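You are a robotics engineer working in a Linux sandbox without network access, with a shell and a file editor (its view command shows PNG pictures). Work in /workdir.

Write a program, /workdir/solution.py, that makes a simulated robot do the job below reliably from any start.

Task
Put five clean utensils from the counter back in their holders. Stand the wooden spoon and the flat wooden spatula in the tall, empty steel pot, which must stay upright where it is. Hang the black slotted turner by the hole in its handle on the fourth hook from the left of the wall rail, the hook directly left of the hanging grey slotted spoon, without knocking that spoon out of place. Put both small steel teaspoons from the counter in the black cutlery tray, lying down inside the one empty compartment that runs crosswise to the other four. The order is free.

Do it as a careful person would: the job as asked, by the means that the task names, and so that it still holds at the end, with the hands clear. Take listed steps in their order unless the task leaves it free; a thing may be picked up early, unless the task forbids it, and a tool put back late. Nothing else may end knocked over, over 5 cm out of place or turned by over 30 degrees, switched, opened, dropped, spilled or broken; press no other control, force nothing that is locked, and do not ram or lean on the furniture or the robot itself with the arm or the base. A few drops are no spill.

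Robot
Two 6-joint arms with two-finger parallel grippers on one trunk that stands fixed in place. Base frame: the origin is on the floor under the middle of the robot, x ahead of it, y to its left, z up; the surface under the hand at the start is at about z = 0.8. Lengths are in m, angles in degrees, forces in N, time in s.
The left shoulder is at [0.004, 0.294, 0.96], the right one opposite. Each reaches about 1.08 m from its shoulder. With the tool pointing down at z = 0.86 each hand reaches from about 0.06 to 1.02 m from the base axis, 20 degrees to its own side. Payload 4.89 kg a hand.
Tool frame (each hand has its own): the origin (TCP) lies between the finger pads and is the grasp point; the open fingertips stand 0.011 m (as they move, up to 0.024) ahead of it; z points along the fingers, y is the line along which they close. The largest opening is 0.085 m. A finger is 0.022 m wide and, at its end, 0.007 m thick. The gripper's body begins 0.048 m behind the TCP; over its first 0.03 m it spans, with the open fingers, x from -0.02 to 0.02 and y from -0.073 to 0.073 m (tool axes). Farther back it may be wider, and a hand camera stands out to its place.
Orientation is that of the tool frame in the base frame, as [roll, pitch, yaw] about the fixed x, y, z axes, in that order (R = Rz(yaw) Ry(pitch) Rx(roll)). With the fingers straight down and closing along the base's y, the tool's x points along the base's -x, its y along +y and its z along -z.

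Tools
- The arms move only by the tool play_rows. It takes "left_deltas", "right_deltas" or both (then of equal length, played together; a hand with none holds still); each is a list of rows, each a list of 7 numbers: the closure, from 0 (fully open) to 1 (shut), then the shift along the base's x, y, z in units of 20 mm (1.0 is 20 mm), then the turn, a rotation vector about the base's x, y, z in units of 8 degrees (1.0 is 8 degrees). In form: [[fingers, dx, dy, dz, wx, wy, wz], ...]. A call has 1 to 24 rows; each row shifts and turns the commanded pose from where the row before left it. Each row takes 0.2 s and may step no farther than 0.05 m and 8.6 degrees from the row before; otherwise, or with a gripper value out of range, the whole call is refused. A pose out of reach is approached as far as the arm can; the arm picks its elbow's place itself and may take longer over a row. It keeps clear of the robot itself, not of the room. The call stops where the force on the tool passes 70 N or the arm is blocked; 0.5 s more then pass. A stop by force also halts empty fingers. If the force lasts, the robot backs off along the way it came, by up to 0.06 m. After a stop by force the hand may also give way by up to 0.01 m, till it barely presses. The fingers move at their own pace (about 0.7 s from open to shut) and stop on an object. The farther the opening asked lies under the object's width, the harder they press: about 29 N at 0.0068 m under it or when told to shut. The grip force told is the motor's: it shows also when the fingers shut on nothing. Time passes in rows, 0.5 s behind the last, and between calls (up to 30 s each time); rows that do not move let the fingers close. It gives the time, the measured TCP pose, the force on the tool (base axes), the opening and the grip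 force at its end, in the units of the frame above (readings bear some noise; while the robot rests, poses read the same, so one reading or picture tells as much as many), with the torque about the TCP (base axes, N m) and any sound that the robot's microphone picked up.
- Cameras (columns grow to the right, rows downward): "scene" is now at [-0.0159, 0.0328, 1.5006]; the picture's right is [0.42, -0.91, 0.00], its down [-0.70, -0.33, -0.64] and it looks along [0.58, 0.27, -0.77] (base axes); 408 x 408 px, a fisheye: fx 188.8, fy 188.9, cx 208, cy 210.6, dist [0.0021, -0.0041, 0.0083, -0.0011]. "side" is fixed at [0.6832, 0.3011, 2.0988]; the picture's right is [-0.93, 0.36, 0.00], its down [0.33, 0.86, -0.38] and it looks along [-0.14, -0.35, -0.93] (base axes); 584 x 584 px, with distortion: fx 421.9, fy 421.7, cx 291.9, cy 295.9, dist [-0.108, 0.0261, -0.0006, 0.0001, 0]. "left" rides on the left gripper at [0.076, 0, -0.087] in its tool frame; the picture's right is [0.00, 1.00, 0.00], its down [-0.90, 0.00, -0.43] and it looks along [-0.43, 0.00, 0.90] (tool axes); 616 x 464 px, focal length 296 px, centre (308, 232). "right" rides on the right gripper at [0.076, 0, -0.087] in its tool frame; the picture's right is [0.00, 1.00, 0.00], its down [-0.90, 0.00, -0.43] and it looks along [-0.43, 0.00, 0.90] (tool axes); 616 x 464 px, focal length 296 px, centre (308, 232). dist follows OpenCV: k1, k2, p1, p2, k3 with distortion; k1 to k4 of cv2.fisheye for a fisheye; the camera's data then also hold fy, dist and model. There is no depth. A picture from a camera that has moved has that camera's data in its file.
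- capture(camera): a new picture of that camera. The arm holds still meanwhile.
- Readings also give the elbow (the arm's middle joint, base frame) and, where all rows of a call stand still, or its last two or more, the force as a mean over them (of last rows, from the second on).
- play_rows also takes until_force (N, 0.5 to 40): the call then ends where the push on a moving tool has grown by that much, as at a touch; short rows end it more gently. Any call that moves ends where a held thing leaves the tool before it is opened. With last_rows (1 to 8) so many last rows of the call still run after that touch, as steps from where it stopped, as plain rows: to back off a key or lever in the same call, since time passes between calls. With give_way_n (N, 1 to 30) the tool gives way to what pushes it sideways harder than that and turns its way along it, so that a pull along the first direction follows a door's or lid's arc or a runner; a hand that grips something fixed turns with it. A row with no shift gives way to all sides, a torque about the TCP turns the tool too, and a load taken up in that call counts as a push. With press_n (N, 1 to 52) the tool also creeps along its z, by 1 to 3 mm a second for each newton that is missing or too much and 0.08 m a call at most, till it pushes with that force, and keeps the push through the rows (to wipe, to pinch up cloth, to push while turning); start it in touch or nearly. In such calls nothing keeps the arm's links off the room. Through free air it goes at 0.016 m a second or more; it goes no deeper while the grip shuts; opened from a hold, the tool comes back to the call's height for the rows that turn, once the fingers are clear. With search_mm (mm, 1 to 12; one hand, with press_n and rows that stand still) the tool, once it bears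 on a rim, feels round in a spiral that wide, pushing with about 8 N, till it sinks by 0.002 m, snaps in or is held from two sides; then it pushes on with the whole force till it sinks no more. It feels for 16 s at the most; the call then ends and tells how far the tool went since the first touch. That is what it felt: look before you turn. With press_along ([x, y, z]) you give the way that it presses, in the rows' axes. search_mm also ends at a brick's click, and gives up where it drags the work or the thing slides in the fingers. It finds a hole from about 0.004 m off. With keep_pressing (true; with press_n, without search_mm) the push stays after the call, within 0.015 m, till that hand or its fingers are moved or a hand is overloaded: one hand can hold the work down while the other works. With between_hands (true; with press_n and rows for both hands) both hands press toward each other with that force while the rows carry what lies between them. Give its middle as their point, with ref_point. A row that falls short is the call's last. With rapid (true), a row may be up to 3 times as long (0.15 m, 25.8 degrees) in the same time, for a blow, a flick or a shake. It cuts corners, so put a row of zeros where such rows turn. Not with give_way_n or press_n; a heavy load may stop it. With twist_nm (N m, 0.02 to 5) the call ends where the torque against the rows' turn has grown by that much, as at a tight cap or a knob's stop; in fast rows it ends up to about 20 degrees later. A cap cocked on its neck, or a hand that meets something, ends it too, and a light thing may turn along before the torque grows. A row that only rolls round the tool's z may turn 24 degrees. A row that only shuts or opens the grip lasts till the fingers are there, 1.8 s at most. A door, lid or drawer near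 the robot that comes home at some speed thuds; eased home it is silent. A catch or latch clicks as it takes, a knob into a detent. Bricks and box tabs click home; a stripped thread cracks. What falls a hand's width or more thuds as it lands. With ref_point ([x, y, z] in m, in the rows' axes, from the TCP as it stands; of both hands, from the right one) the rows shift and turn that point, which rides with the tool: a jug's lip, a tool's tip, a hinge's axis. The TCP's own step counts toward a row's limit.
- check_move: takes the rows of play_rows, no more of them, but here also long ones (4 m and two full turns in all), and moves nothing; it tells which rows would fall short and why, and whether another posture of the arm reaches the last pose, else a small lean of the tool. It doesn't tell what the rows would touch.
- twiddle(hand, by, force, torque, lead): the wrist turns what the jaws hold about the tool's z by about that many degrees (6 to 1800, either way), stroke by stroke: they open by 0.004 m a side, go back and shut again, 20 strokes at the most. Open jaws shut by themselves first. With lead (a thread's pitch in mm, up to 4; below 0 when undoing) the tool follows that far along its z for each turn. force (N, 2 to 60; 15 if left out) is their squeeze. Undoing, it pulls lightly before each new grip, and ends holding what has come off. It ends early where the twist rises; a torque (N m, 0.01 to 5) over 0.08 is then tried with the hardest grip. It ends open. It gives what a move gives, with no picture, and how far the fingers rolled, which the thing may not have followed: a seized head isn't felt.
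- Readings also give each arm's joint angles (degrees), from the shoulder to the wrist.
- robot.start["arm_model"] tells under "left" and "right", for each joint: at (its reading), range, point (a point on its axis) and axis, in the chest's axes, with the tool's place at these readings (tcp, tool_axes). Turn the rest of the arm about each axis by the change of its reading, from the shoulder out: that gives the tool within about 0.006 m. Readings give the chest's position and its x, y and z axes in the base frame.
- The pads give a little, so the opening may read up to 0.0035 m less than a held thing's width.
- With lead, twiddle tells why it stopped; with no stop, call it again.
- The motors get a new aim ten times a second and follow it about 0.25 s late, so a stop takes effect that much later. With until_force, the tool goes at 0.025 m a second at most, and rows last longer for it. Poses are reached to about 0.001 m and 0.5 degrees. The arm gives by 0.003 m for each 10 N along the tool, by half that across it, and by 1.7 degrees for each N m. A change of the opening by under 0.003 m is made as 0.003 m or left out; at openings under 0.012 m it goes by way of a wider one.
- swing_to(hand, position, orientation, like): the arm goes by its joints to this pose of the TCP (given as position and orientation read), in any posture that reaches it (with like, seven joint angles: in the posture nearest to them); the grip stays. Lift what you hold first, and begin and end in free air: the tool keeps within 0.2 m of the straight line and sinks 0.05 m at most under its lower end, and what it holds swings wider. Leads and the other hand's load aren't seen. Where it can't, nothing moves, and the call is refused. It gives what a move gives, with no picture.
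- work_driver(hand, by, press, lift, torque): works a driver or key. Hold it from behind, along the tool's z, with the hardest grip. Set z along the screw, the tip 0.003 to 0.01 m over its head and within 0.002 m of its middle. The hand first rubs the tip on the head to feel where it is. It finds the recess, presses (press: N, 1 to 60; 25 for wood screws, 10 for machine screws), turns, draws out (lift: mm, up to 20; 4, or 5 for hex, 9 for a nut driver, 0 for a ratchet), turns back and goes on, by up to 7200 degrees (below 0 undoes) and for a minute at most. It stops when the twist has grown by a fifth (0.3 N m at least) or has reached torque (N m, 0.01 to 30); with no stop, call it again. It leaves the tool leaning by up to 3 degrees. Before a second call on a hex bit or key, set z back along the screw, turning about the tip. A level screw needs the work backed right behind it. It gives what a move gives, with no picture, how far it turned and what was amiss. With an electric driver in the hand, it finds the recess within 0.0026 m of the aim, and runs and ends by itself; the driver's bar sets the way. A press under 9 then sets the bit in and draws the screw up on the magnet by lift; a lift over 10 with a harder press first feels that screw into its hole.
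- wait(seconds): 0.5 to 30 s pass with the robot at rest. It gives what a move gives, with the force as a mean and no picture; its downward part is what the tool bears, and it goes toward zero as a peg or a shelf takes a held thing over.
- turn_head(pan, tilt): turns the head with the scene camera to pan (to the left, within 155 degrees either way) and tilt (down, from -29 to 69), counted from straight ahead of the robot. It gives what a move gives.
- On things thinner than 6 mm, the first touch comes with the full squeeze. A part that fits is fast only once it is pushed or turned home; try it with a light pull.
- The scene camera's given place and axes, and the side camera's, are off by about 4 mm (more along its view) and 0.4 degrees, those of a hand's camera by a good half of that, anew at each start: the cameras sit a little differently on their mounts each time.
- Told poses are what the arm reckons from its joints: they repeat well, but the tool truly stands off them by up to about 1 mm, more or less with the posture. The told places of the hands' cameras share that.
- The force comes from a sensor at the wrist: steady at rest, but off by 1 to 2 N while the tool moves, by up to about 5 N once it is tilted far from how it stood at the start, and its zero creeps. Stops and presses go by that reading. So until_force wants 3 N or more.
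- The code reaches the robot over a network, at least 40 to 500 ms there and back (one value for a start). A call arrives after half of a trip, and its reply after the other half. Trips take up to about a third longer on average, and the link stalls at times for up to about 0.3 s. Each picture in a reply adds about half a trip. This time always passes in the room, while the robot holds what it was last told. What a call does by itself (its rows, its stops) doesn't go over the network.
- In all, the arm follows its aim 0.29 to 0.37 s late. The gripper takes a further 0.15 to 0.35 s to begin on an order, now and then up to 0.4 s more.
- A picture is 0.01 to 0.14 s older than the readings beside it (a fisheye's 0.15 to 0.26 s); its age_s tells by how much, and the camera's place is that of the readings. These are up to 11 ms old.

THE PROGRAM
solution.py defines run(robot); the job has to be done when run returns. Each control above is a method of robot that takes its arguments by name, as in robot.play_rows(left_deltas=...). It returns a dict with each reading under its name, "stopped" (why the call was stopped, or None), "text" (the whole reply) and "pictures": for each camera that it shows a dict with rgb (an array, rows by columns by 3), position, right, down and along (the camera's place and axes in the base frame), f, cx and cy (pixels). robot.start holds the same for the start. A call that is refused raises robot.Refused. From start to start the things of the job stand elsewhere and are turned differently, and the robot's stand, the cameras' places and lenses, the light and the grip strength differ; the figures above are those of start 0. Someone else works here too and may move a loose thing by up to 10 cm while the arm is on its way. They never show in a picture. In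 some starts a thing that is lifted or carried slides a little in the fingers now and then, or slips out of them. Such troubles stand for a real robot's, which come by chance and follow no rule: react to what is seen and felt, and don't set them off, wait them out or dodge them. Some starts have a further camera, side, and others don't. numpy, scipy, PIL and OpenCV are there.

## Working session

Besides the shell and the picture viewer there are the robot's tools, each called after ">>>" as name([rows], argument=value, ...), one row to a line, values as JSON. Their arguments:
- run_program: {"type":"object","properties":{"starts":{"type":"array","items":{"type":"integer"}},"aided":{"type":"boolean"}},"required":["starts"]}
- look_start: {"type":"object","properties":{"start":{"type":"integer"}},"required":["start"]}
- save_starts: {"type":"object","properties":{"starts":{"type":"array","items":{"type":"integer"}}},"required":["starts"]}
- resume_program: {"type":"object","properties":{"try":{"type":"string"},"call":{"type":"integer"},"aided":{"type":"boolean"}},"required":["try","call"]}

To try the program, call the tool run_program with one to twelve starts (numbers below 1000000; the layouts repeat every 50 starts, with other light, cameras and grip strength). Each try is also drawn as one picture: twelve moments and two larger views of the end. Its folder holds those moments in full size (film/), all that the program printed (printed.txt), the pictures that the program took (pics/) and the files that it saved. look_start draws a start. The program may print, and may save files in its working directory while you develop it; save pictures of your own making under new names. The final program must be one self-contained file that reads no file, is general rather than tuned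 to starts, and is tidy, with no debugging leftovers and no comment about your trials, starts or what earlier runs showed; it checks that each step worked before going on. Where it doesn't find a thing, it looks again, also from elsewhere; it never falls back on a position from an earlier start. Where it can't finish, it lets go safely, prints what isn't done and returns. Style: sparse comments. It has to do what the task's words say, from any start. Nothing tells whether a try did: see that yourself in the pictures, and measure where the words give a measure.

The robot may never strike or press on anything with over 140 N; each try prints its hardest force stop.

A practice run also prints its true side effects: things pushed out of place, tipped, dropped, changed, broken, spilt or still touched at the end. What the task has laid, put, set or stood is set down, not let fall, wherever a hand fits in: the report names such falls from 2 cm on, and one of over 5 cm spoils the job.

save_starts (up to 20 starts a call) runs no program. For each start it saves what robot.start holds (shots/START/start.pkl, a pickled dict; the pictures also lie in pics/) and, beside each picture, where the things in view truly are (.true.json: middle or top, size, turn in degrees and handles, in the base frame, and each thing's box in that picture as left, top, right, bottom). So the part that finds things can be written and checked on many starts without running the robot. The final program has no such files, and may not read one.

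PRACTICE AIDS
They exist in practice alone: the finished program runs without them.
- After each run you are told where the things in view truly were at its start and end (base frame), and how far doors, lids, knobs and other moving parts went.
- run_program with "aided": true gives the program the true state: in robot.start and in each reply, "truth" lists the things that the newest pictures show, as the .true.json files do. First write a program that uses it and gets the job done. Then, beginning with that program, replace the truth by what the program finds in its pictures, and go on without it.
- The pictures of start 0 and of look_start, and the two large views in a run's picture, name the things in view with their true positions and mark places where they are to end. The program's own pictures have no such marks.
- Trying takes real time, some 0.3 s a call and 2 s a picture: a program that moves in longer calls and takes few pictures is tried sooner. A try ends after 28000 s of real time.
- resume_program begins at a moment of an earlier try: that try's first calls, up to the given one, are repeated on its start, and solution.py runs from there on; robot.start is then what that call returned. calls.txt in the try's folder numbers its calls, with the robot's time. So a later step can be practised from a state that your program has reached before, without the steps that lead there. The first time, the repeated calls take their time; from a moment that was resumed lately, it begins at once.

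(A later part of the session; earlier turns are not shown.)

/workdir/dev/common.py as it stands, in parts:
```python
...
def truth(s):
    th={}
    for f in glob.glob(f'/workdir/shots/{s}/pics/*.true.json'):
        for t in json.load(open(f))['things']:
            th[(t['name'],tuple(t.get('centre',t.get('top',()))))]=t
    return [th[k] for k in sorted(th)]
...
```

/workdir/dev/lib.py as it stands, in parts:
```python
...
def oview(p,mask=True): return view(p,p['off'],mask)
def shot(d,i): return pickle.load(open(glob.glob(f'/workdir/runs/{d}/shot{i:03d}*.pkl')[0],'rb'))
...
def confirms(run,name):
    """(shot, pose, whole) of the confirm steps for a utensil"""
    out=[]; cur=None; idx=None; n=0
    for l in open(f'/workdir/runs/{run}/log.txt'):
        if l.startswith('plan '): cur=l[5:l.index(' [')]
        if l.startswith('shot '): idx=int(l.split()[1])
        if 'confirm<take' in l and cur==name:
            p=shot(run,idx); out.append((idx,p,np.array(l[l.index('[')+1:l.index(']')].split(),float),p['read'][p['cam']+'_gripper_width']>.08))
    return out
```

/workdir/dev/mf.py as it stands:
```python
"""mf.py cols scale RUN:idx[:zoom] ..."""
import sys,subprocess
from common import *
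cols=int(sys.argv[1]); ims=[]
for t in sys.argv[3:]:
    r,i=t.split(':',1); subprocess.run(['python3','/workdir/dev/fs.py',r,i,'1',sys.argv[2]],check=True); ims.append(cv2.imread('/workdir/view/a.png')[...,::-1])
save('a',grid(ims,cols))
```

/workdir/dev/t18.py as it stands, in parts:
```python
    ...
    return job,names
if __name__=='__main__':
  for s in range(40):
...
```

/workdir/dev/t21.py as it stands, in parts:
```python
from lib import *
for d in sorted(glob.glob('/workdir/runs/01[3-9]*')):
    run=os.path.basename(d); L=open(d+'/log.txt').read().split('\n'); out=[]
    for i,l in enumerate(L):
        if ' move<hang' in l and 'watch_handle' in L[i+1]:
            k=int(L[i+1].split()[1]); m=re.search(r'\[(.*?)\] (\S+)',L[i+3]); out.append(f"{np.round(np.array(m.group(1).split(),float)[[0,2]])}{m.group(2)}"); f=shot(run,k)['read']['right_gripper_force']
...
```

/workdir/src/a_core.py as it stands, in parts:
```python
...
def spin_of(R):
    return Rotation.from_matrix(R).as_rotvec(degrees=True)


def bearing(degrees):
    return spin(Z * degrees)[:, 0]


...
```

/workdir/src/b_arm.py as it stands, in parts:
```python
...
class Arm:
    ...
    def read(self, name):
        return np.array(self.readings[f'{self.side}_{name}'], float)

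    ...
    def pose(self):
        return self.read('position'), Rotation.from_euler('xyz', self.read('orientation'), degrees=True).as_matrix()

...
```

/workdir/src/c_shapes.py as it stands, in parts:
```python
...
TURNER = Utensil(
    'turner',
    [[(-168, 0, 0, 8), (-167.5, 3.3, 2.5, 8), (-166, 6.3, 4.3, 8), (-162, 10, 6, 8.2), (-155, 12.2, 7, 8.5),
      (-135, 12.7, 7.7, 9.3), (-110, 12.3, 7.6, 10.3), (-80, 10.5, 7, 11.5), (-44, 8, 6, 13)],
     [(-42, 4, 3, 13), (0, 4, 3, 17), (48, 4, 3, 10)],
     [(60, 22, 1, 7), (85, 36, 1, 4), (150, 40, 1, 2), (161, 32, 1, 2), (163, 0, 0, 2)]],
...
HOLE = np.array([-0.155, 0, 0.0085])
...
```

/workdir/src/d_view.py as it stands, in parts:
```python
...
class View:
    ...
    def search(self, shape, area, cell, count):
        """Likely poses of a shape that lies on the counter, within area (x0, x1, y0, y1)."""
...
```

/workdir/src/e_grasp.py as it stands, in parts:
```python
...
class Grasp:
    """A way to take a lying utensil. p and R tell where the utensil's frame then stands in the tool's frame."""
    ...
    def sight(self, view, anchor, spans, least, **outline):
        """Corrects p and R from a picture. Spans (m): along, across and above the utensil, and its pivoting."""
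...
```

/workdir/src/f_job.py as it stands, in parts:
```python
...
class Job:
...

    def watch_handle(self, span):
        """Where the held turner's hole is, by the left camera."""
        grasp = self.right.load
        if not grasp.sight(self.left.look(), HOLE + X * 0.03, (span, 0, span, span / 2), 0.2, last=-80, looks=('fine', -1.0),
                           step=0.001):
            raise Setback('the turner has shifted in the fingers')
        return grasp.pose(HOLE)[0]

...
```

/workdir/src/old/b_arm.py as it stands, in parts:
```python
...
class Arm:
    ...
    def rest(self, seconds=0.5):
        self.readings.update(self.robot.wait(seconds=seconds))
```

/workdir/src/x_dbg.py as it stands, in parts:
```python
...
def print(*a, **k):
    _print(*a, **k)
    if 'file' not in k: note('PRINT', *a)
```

>>> run_program(starts=[14,5])

```text
start 14: the program ran to its end; ended at 166 s after 192 calls; force stops 0; side effects: none; picture: runs/016_start14/film.png
truly, at the start (base frame, m): wooden spoon middle [0.32, 0.17, 0.808], turned -90.0 degrees; oil pot top [0.522, 0.239, 0.804], turned -5.0 degrees; wooden spatula middle [0.229, 0.264, 0.806], turned -96.0 degrees; turner middle [0.54, 0.04, 0.81], turned 180.0 degrees; fourth utensil rail hook top [0.887, -0.007, 1.405], turned -90.0 degrees; teaspoon middle [0.5, 0.13, 0.807], turned 180.0 degrees; cutlery tray top [0.39, -0.042, 0.804], turned 0.0 degrees; teaspoon middle [0.599, -0.125, 0.807], turned -68.0 degrees; slotted spoon middle [0.888, -0.1, 1.247], turned 173.0 degrees
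truly, at the end (base frame, m): wooden spoon middle [0.32, 0.17, 0.808], turned -90.0 degrees; oil pot top [0.522, 0.239, 0.804], turned -5.0 degrees; wooden spatula middle [0.229, 0.264, 0.806], turned -96.0 degrees; turner middle [0.89, -0.007, 1.246], turned 3.0 degrees; fourth utensil rail hook top [0.887, -0.007, 1.405], turned -90.0 degrees; teaspoon middle [0.5, 0.13, 0.807], turned 180.0 degrees; cutlery tray top [0.39, -0.042, 0.804], turned 0.0 degrees; teaspoon middle [0.599, -0.125, 0.807], turned -68.0 degrees; slotted spoon middle [0.888, -0.1, 1.247], turned 173.0 degrees; right burner knob middle [0.511, 0.607, 0.858], turned to -0.0 degrees (shut 0.0, open 170.0); pan support middle [0.632, 0.561, 0.912], turned -94.0 degrees; middle burner knob middle [0.517, 0.77, 0.858], turned to -0.0 degrees (shut 0.0, open 170.0); fried thigh middle [0.616, 0.789, 0.938], turned -90.0 degrees; fried drumstick middle [0.565, 0.838, 0.936], turned -90.0 degrees; sponge middle [0.488, -0.395, 0.816]; mesh colander middle [0.609, 0.848, 0.945], turned -90.0 degrees
truly, parts that move: right burner knob turns from 0 (shut) to 170 (open) degrees: -0 at the start, -0 to -0 on the way, -0 at the end; middle burner knob turns from 0 (shut) to 170 (open) degrees: -0 at the start, -0 to -0 on the way, -0 at the end; kitchen scale tare button slides from 0 (shut) to 2 (open) mm: -0 at the start, -0 to -0 on the way, -0 at the end; socket switch turns from -7 (shut) to 7 (open) degrees: -7 at the start, -7 to -7 on the way, -7 at the end; top right unit drawer slides from 0 (shut) to 595 (open) mm: 0 at the start, 0 to 0 on the way, 0 at the end; second socket switch turns from -7 (shut) to 7 (open) degrees: 7 at the start, 7 to 7 on the way, 7 at the end
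hung 1

start 5: the program ran to its end; ended at 150 s after 78 calls; force stops 0; side effects: none; picture: runs/016_start5/film.png
truly, at the start (base frame, m): wooden spoon middle [0.32, 0.07, 0.808], turned -90.0 degrees; oil pot top [0.542, 0.191, 0.804], turned 88.0 degrees; wooden spatula middle [0.24, 0.07, 0.806], turned -90.0 degrees; turner middle [0.54, -0.06, 0.81], turned 180.0 degrees; fourth utensil rail hook top [0.887, -0.107, 1.405], turned -90.0 degrees; teaspoon middle [0.477, 0.062, 0.807], turned -29.0 degrees; cutlery tray top [0.39, -0.142, 0.804], turned 0.0 degrees; teaspoon middle [0.571, -0.308, 0.807], turned 92.0 degrees; slotted spoon middle [0.888, -0.2, 1.247], turned 173.0 degrees; pan support middle [0.632, 0.461, 0.912], turned -94.0 degrees; steel pot for used oil middle [0.542, 0.191, 0.858], turned 88.0 degrees; right burner knob middle [0.511, 0.507, 0.858], turned to -0.0 degrees (shut 0.0, open 170.0)
truly, at the end (base frame, m): wooden spoon middle [0.32, 0.07, 0.808], turned -90.0 degrees; oil pot top [0.542, 0.191, 0.804], turned 88.0 degrees; wooden spatula middle [0.24, 0.07, 0.806], turned -90.0 degrees; turner middle [0.889, -0.107, 1.246], turned -11.0 degrees; fourth utensil rail hook top [0.887, -0.107, 1.405], turned -90.0 degrees; teaspoon middle [0.477, 0.062, 0.807], turned -29.0 degrees; cutlery tray top [0.39, -0.142, 0.804], turned 0.0 degrees; teaspoon middle [0.571, -0.308, 0.807], turned 92.0 degrees; slotted spoon middle [0.888, -0.2, 1.247], turned 173.0 degrees; right burner knob middle [0.511, 0.507, 0.858], turned to -0.0 degrees (shut 0.0, open 170.0); fried drumstick middle [0.565, 0.738, 0.936], turned -90.0 degrees; middle burner knob middle [0.517, 0.67, 0.858], turned to -0.0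 degrees (shut 0.0, open 170.0); fried thigh middle [0.616, 0.689, 0.938], turned -90.0 degrees; mesh colander middle [0.609, 0.748, 0.945], turned -90.0 degrees; sponge middle [0.488, -0.495, 0.816]; pan support middle [0.632, 0.461, 0.912], turned -94.0 degrees
truly, parts that move: right burner knob turns from 0 (shut) to 170 (open) degrees: -0 at the start, -0 to -0 on the way, -0 at the end; middle burner knob turns from 0 (shut) to 170 (open) degrees: -0 at the start, -0 to -0 on the way, -0 at the end; socket switch turns from -7 (shut) to 7 (open) degrees: -7 at the start, -7 to -7 on the way, -7 at the end; second socket switch turns from -7 (shut) to 7 (open) degrees: 7 at the start, 7 to 7 on the way, 7 at the end; top right unit drawer slides from 0 (shut) to 595 (open) mm: 0 at the start, 0 to 0 on the way, 0 at the end
hung 1
```

```bash
cd /workdir; c(){ sed 's/  */ /g; s/ j7.*//' | cut -c1-${1:-150}; }; for s in 14 5; do grep -E 'PROBE|   sight |feel<thread' runs/016_start$s/log.txt | sed 's/ r feel<thread.* F / F/; s/ w 0.*//; s/sight True//' | c 130 | tr '\n' ';'; echo; done; grep -m1 'grip<take.*w 0.00' runs/016_start14/log.txt; grep CMT runs/016_start14/log.txt | sed -n '1p;58p;63p' | cut -c1-700; cd dev; python3 mf.py 2 0.8 016_start14:13:4 016_start5:13:4 016_start5:12:2 014_start3:12:4
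```

```text
 [19.4 0. -0.1] 0.3 hole [ 0.8071 -0.0081 1.4159]; sight False [0. 0. 0.] 0.0 hole [ 0.8071 -0.0081 1.4159]; [-15.5 0. -1. ] -0.5 hole [ 0.8629 -0.0042 1.435 ]; [-4.4 -0. 0.2] -0.1 hole [ 0.8739 -0.0065 1.4335]; [ 0.2 -0. 0.2] -0.0 hole [ 0.8702 -0.0075 1.4276]; [ 0.2 0. -0.2] 0.0 hole [ 0.8697 -0.0074 1.4284];106 F[ 2.8 -1. -0.7]; [-0.5 0. 0.2] 0.5 hole [ 0.873 -0.007 1.4169];110 F[ 4.5 -2.8 0. ];112 F[ 3.5 -0.9 -0.7];116 F[ 2.1 0.3 -0.7];117 F[ 3.9 -0.9 -1. ];119 F[ 2.8 -1.2 -0.6];120 F[ 2.8 -0.8 -0.8];123 F[ 3.2 -1.3 -0.6];124 F[ 2.9 -0.9 -0.8]; [-0.2 0. -0.2] 0.2 hole [ 0.8724 -0.0066 1.4168];PROBE beta 72.8 hdg 12 y 3.6 -2.9 x 3.7 0.3 z -5.6 -6.3 hit 0 1 1 1 after [ 2.3 0.3 -5.1];126 F[ 3.4 -1.2 -0.2]; [0.1 0. 0.7] -0.2 hole [ 0.872 -0.0065 1.414 ];128 F[ 3.9 -1.1 -0.3]; [-0.6 -0. -0.4] -0.3 hole [ 0.8739 -0.007 1.4102];130 F[ 4.6 -1.5 -0.4]; [-0.3 0. 0.5] -0.2 hole [ 0.8753 -0.0067 1.4079];132 F[ 4.8 -1.7 0.4]; [0.1 0. 0.1] 0.2 hole [ 0.8768 -0.0064 1.4069];134 F[ 4.7 -1.6 0.5]; [-0.2 -0. -0. ] 0.3 hole [ 0.8779 -0.0075 1.4056];136 F[ 5.3 -2.4 0.7]; [ 0.2 -0. 0.5] 1.0 hole [ 0.8801 -0.0069 1.4042];138 F[ 6. -3.1 1.3]; [0.2 0. 0.8] -0.9 hole [ 0.883 -0.006 1.4026];140 F[ 6.1 -2.6 1. ]; [-0.2 -0. -0. ] -0.0 hole [ 0.8858 -0.0061 1.4023];142 F[ 5.9 -2.7 2.4];
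 [-1.9 0. -0.5] 1.9 hole [ 0.8283 -0.1067 1.4229]; sight False [0. 0. 0.] 0.0 hole [ 0.8283 -0.1067 1.4229]; [-0.7 -0. 0. ] -0.0 hole [ 0.8503 -0.1067 1.4323]; [-0.5 -0. 0.4] -0.0 hole [ 0.8723 -0.1068 1.4325]; [ 0.2 0. -0.1] -0.0 hole [ 0.8721 -0.1066 1.4282];99 F[-2.5 0.3 -2.5]; [-0.5 -0. -0. ] 0.5 hole [ 0.8747 -0.1066 1.4154];103 F[-2.6 -0.7 -2.7];104 F[-2.8 0.6 -2.7];108 F[-2.7 1.9 -2.7];110 F[-2.5 0.2 -2.9];113 F[-3.5 1. -2.6];115 F[-2.2 0.7 -2.9];117 F[-2.4 0.2 -2.7];118 F[-2.7 0.2 -3. ]; [-0.1 -0. -0.2] 0.2 hole [ 0.8748 -0.1064 1.4161];PROBE beta 73.0 hdg 0 y 3.2 -4.0 x 5.0 1.1 z -4.3 -6.9 hit 1 1 1 1 after [ 2.5 0.2 -5.6];120 F[-3. 0.3 -3.3]; [ 0.2 0. -0.1] -0.5 hole [ 0.8743 -0.1067 1.4132];122 F[-3.7 0.3 -3. ]; [0. 0. 0.1] 0.0 hole [ 0.8752 -0.1067 1.4104];124 F[-3.8 0.6 -4. ]; [ 0.7 -0. -0. ] -0.2 hole [ 0.8769 -0.1063 1.4077];126 F[-4.7 1.1 -4.3]; [ 0.7 0. -0. ] 0.2 hole [ 0.8779 -0.1065 1.4057];128 F[-4.4 0.4 -4.3]; [-0.5 -0. -0.5] 0.4 hole [ 0.8807 -0.1061 1.4054];130 F[-4.8 0.8 -4.9]; [0.6 0. 0. ] 0.6 hole [ 0.8818 -0.1066 1.4046];132 F[-5. 0.7 -5.4]; [0.4 0. 0.4] -0.6 hole [ 0.8859 -0.1066 1.4032];134 F[-4.9 0.3 -5.3]; [ 0.2 -0. -0. ] 0.0 hole [ 0.8878 -0.1061 1.4024];135 F[-4.7 0.8 -3.7];
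88 r grip<take [0.5561 0.0409 0.8281] err [-0.1  0.1  0.2] F [ 1.4 -0.1  0.6] w 0.0088 j7 34.0  
CMT left -90 0.22 0.06 {'stopped': None, 'text': 'every row is in reach', 'every row is in reach': ''}
CMT right -90 0.22 0.12 {'stopped': None, 'text': 'every row is in reach', 'every row is in reach': ''}
CMT right -90 0.22 0.37 {'stopped': None, 'text': 'right hand would fall short: row 8, 9, 10, 11, 12 (row 8: the arm would meet the other arm; short by 0.108 m and 11.0 degrees; no clear posture reaches the last pose from here)', 'right hand would fall short': 'row 8, 9, 10, 11, 12 (row 8: the arm would meet the other arm; short by 0.108 m and 11.0 degrees; no clear posture reaches the last pose from here)'}
```

View /workdir/view/a.png

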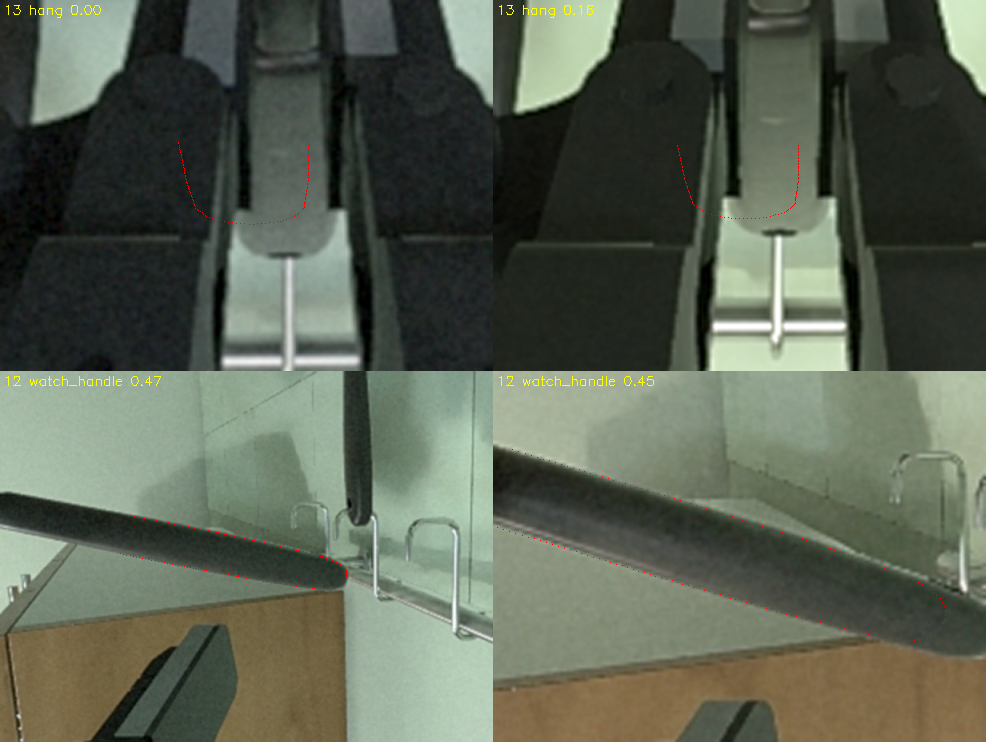

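```bash
cd /workdir/dev; python3 - <<'E'
import re,collections
M=collections.defaultdict(str); why=collections.Counter()
for l in open('/workdir/runs/016_start14/log.txt'):
    if l.startswith('CMT'):
        _,s,h,x,y=l.split()[:5]; m=re.search(r'row \d+: (.*?);',l)
        M[s,h,x]+='.' if not m else {'the arm would meet the other arm':'O'}.get(m.group(1),'X'); why[m and m.group(1)]+=1
for s in ('left','right'):
    for h in ('-90','90'): print(s,h,*[f'{x}:{M[s,h,x]}' for x in ('0.22','0.25','0.3','0.35')])
print(why)
E
cat > t22.py <<'E'
from lib import *
import ast
def firsts(run):
    L=open(f'/workdir/runs/{run}/log.txt').read().split('\n')
    for i,l in enumerate(L):
        if l.startswith('plan turner'): rest=l[l.index(']')+2:]; ch=ast.literal_eval(rest[rest.index('('):rest.rindex(')')+1])
        if ' move<hang' in l and 'watch_handle' in L[i+1]: yield int(L[i+1].split()[1]),ch
if __name__=='__main__':
  for d in sorted(glob.glob('/workdir/runs/01[3-9]*')):
    run=os.path.basename(d)
    for k,ch in list(firsts(run))[:2]:
        p=shot(run,k); v=oview(p); out=[]
        for looks,last in ((('fine',-1.),-80),(('grey',-1.),-80),(('grey',-1.),-110),(('grey',-1.),-135),(('grey',-1.),0)):
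            g=Grasp(Arm(None,p['read'],'right'),TURNER,np.array([.5,0,.8,0]),ch); a,R=g.pose(HOLE)
            g.sight(v,HOLE+X*.03,(.022,0,.022,.011),0,last=last,looks=looks,step=.001); b,Q=g.pose(HOLE)
            out.append('%5.1f %5.1f %5.1f |'%(*(R.T@(b-a)*1000)[[0,2]],spin_of(R.T@Q)[1]))
        print(run[-8:].rjust(8),*out)
E
python3 t22.py
```

```text
left -90 0.22:....XXX 0.25:....XXX 0.3:......X 0.35:.......
left 90 0.22:....XXX 0.25:....XXX 0.3:......X 0.35:.......
right -90 0.22:...OOOO 0.25:...OOOO 0.3:....OOX 0.35:......X
right 90 0.22:..OOOOO 0.25:...OOOO 0.3:....OOX 0.35:......X
Counter({None: 73, 'the arm would meet the other arm': 21, "the arm would meet the robot's body": 14, 'joint 3 at its end (1 is at the shoulder)': 4})
3_start0   6.2   0.2   1.0 |   5.8  -0.3   0.4 |   6.1  -0.3  -0.2 |   6.2  -0.3  -0.7 |   6.0  -0.2   0.6 |
4_start1   0.4   1.0  -0.3 |   1.1   1.0  -0.3 |   1.0   0.9  -0.7 |   0.9   0.8  -2.0 |   0.0   0.8  -0.4 |
4_start2  -1.3  -0.7   0.4 |  -0.6  -0.7   0.4 |  -0.6  -0.8  -0.2 |  -1.2  -0.9  -1.4 |  -2.1  -0.9   0.2 |
4_start3  -1.2   5.8   6.0 |  -0.6   5.7   5.8 |  -0.8   5.7   5.6 |  -0.9   5.6   5.4 |  -2.0   5.7   5.6 |
4_start4  -1.2  -0.8   0.2 |  -1.0  -0.8   0.2 |  -1.1  -1.1  -0.6 |  -1.4  -1.3  -2.1 |  -1.7  -1.2  -0.3 |
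4_start5  -2.7  -0.3   0.0 |  -2.5  -0.3   0.0 |  -2.5  -0.4  -0.5 |  -2.6  -0.4  -1.5 |  -3.2  -0.5  -0.3 |
4_start5  10.1   3.4   3.0 |  -1.5   3.2   2.5 |  -1.4   3.2   2.1 |  -1.5   3.0   0.9 |  -2.5   3.2   2.4 |
4_start6  -1.1   0.2   0.2 |  -1.2  -0.1  -0.2 |  -1.3  -0.2  -0.8 |  -1.2  -0.4  -2.7 |  -2.0  -0.1  -0.3 |
_start11  -2.6  -1.2   0.2 |  -1.8  -1.3   0.0 |  -2.1  -1.5  -0.4 |  -2.3  -1.6  -1.7 |  -2.6  -1.6  -0.2 |
_start14  -0.1  18.5  13.4 |   0.1  17.9  13.0 |   0.4  17.9  12.8 |   0.0  18.0  12.1 | -11.1  -5.0   2.3 |
_start14  -0.9   6.2   4.1 |  -0.8   6.1   4.0 |  -0.4   6.1   3.9 |  -0.8   6.1   3.7 |  -1.0   6.0   3.8 |
_start20  -2.5  -0.7   0.6 |  -2.4  -0.8   0.4 |  -2.5  -0.9  -0.2 |  -2.6  -1.1  -1.6 |  -2.6  -0.8   0.3 |
_start38  -0.4  -3.3   0.0 |   0.1  -3.6  -0.3 |  -0.1  -3.6  -0.9 |  -0.1  -3.6  -1.4 | -12.5  -3.4   0.2 |
5_start7  11.5   0.4   1.1 |  -2.9  -0.6   0.3 |  -2.9  -0.7  -0.2 |  -3.1  -0.9  -1.7 | -13.3  -0.9   0.4 |
5_start7  -2.6  -0.7   0.4 |  -2.7  -0.8   0.3 |  -2.7  -1.0  -0.5 |  -2.7  -1.1  -2.2 |  -2.9  -0.8   0.2 |
5_start8  -2.2  -1.4   0.2 |  -2.3  -1.6  -0.2 |  -2.5  -1.7  -0.7 |  -2.4  -1.7  -2.1 |  -2.6  -1.5  -0.1 |
_start14  19.4  -0.0   0.3 |   0.1  -1.0  -0.2 |  -0.1  -1.1  -0.7 |  -0.2  -1.2  -1.3 |  -1.5  -1.1  -0.2 |
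6_start5  -1.9   0.5   1.9 |  -1.2   0.5   1.9 |  -1.5   0.3   1.2 |  -1.6   0.2  -0.3 |  -2.6   0.5   2.0 |
```

```bash
cd /workdir; grep -E 'CMT left -90 0.2[25] 0.(27|32|37)|CMT right -90 0.25 0.(22|32)|CMT left -90 0.3 0.37|CMT right -90 0.3 0.(27|37)' runs/016_start14/log.txt | sed "s/{'stopped': None, 'text': '//; s/', '.*//; s/hand would fall short//" | cut -c1-260; cd dev; python3 - <<'E'
from lib import *
for s in range(40):
    for t in truth(s):
        if t['name'].startswith('wooden') and 'centre' in t:
            g=np.array(t['centre'])-0.055*bearing(t['yaw'])
            if g[0]<.33 and g[1]>.23: print(s,t['name'][7:],g[:2],t['yaw'],end=' | ')
E
cat kin.py | head -30
```

```text
CMT left -90 0.22 0.27 {'stopped': None, 'text': "left : row 8 (row 8: the arm would meet the robot's body; short by 0.031 m and 0.0 degrees; no clear posture reaches the last pose from here; it does with the tool turned by [0.0, -15.0, 0.0] degrees about the 
CMT left -90 0.22 0.32 {'stopped': None, 'text': "left : row 6, 7, 8 (row 6: the arm would meet the robot's body; short by 0.025 m and 0.0 degrees; no clear posture reaches the last pose from here; it does with the tool turned by [0.0, 15.0, 0.0] degrees about
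CMT left -90 0.22 0.37 {'stopped': None, 'text': "left : row 4, 5, 6, 7, 8 (row 4: the arm would meet the robot's body; short by 0.054 m and 18.0 degrees; no clear posture reaches the last pose from here; it does with the tool turned by [15.0, 0.0, 0.0] degree
CMT left -90 0.25 0.27 {'stopped': None, 'text': "left : row 8 (row 8: the arm would meet the robot's body; short by 0.01 m and 0.0 degrees; no clear posture reaches the last pose from here; it does with the tool turned by [0.0, -15.0, 0.0] degrees about the b
CMT left -90 0.25 0.32 {'stopped': None, 'text': "left : row 8 (row 8: the arm would meet the robot's body; short by 0.034 m and 0.0 degrees; no clear posture reaches the last pose from here; it does with the tool turned by [-11.0, 11.0, 0.0] degrees about the
CMT left -90 0.25 0.37 {'stopped': None, 'text': "left : row 7, 8 (row 7: the arm would meet the robot's body; short by 0.061 m and 0.0 degrees; another posture of the arm reaches the last pose)", 'left hand would fall short': "row 7, 8 (row 7: the arm would m
CMT left -90 0.3 0.37 {'stopped': None, 'text': "left : row 8 (row 8: the arm would meet the robot's body; short by 0.006 m and 0.0 degrees; no clear posture reaches the last pose from here; it does with the tool turned by [0.0, -15.0, 0.0] degrees about the b
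CMT right -90 0.25 0.22 right : row 9, 10, 11 (row 9: the arm would meet the other arm; short by 0.006 m and 0.0 degrees; another posture of the arm reaches the last pose)
CMT right -90 0.25 0.32 right : row 8, 9, 10, 11 (row 8: the arm would meet the other arm; short by 0.078 m and 0.0 degrees; no clear posture reaches the last pose from here)
CMT right -90 0.3 0.27 right : row 9, 10, 11 (row 9: the arm would meet the other arm; short by 0.011 m and 0.0 degrees; another posture of the arm reaches the last pose)
CMT right -90 0.3 0.37 right : row 8, 11, 12 (row 8: joint 3 at its end (1 is at the shoulder); short by 0.014 m and 1.0 degrees; no clear posture reaches the last pose from here; it does with the tool turned by [0.0, 15.0, 0.0] degrees about the base axes)
10 spatula [0.271 0.304] -81.0 | 14 spatula [0.235 0.319] -96.0 | import numpy as np
from scipy.spatial.transform import Rotation as Rot
from common import load
M=load(0)['arm_model']
def rv(a,deg): return Rot.from_rotvec(np.radians(deg)*np.asarray(a,float)).as_matrix()
def fk(h,q,full=False):
    m=M[h]; R=np.eye(3); t=np.array([0,0,0.96]); pts=[]; axs=[]
    for i in range(7):
        a=np.array(m['axis'][i]); p=np.array(m['point'][i])
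        pts.append(R@p+t); axs.append(R@a)
        Ri=rv(a,q[i]-m['at'][i]); t=t+R@(p-Ri@p); R=R@Ri
    P=R@np.array(m['tcp'])+t; RR=R@np.array(m['tool_axes']).T
    return (P,RR,np.array(pts),np.array(axs)) if full else (P,RR)
def ik(h,P,R,q0=None):
    q=np.array([20,20,0,70,120,90,0.] if q0 is None else q0,float)
    for it in range(100):
        p,r,pts,axs=fk(h,q,True)
        e=np.r_[P-p,0.3*Rot.from_matrix(R@r.T).as_rotvec()]
        if np.linalg.norm(e)<1e-5: break
        J=np.vstack([np.cross(axs,p-pts).T,0.3*axs.T])
        dq=J.T@np.linalg.solve(J@J.T+1e-5*np.eye(6),e)
        dq*=min(1,0.3/np.abs(dq).max()); q+=np.degrees(dq); q[3]=max(q[3],2)
    return q,np.linalg.norm(e)
```

```bash
cd /workdir; grep -A3 '^shot.*stand ' runs/015_start20/log.txt | head -4 | cut -c1-80; grep 'count_stood<' runs/015_start20/log.txt | grep score | head -3 | cut -c1-90; cd dev; python3 fs.py 015_start20 $(grep -E '^shot.*(stand|count_stood) ' ../runs/015_start20/log.txt | head -3 | awk '{printf "%s%s", (NR>1?",":""), $2}') 3 0.75
```

```text
shot 44 stand right
   score fixture<stand 0.72 [0.5704 0.2627 0.8    0.    ]
   score sight<stand 0.8 [0.6734 0.2512 1.1675 0.1282]
   sight True [ 0.  -0.  -2.4] 0.1
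   score count_stood<chore 0.78 [0.6103 0.259  0.9057 2.3684]
   score count_stood<chore 0.17 [  0.6315   0.2169   0.9384 -24.4265]
```

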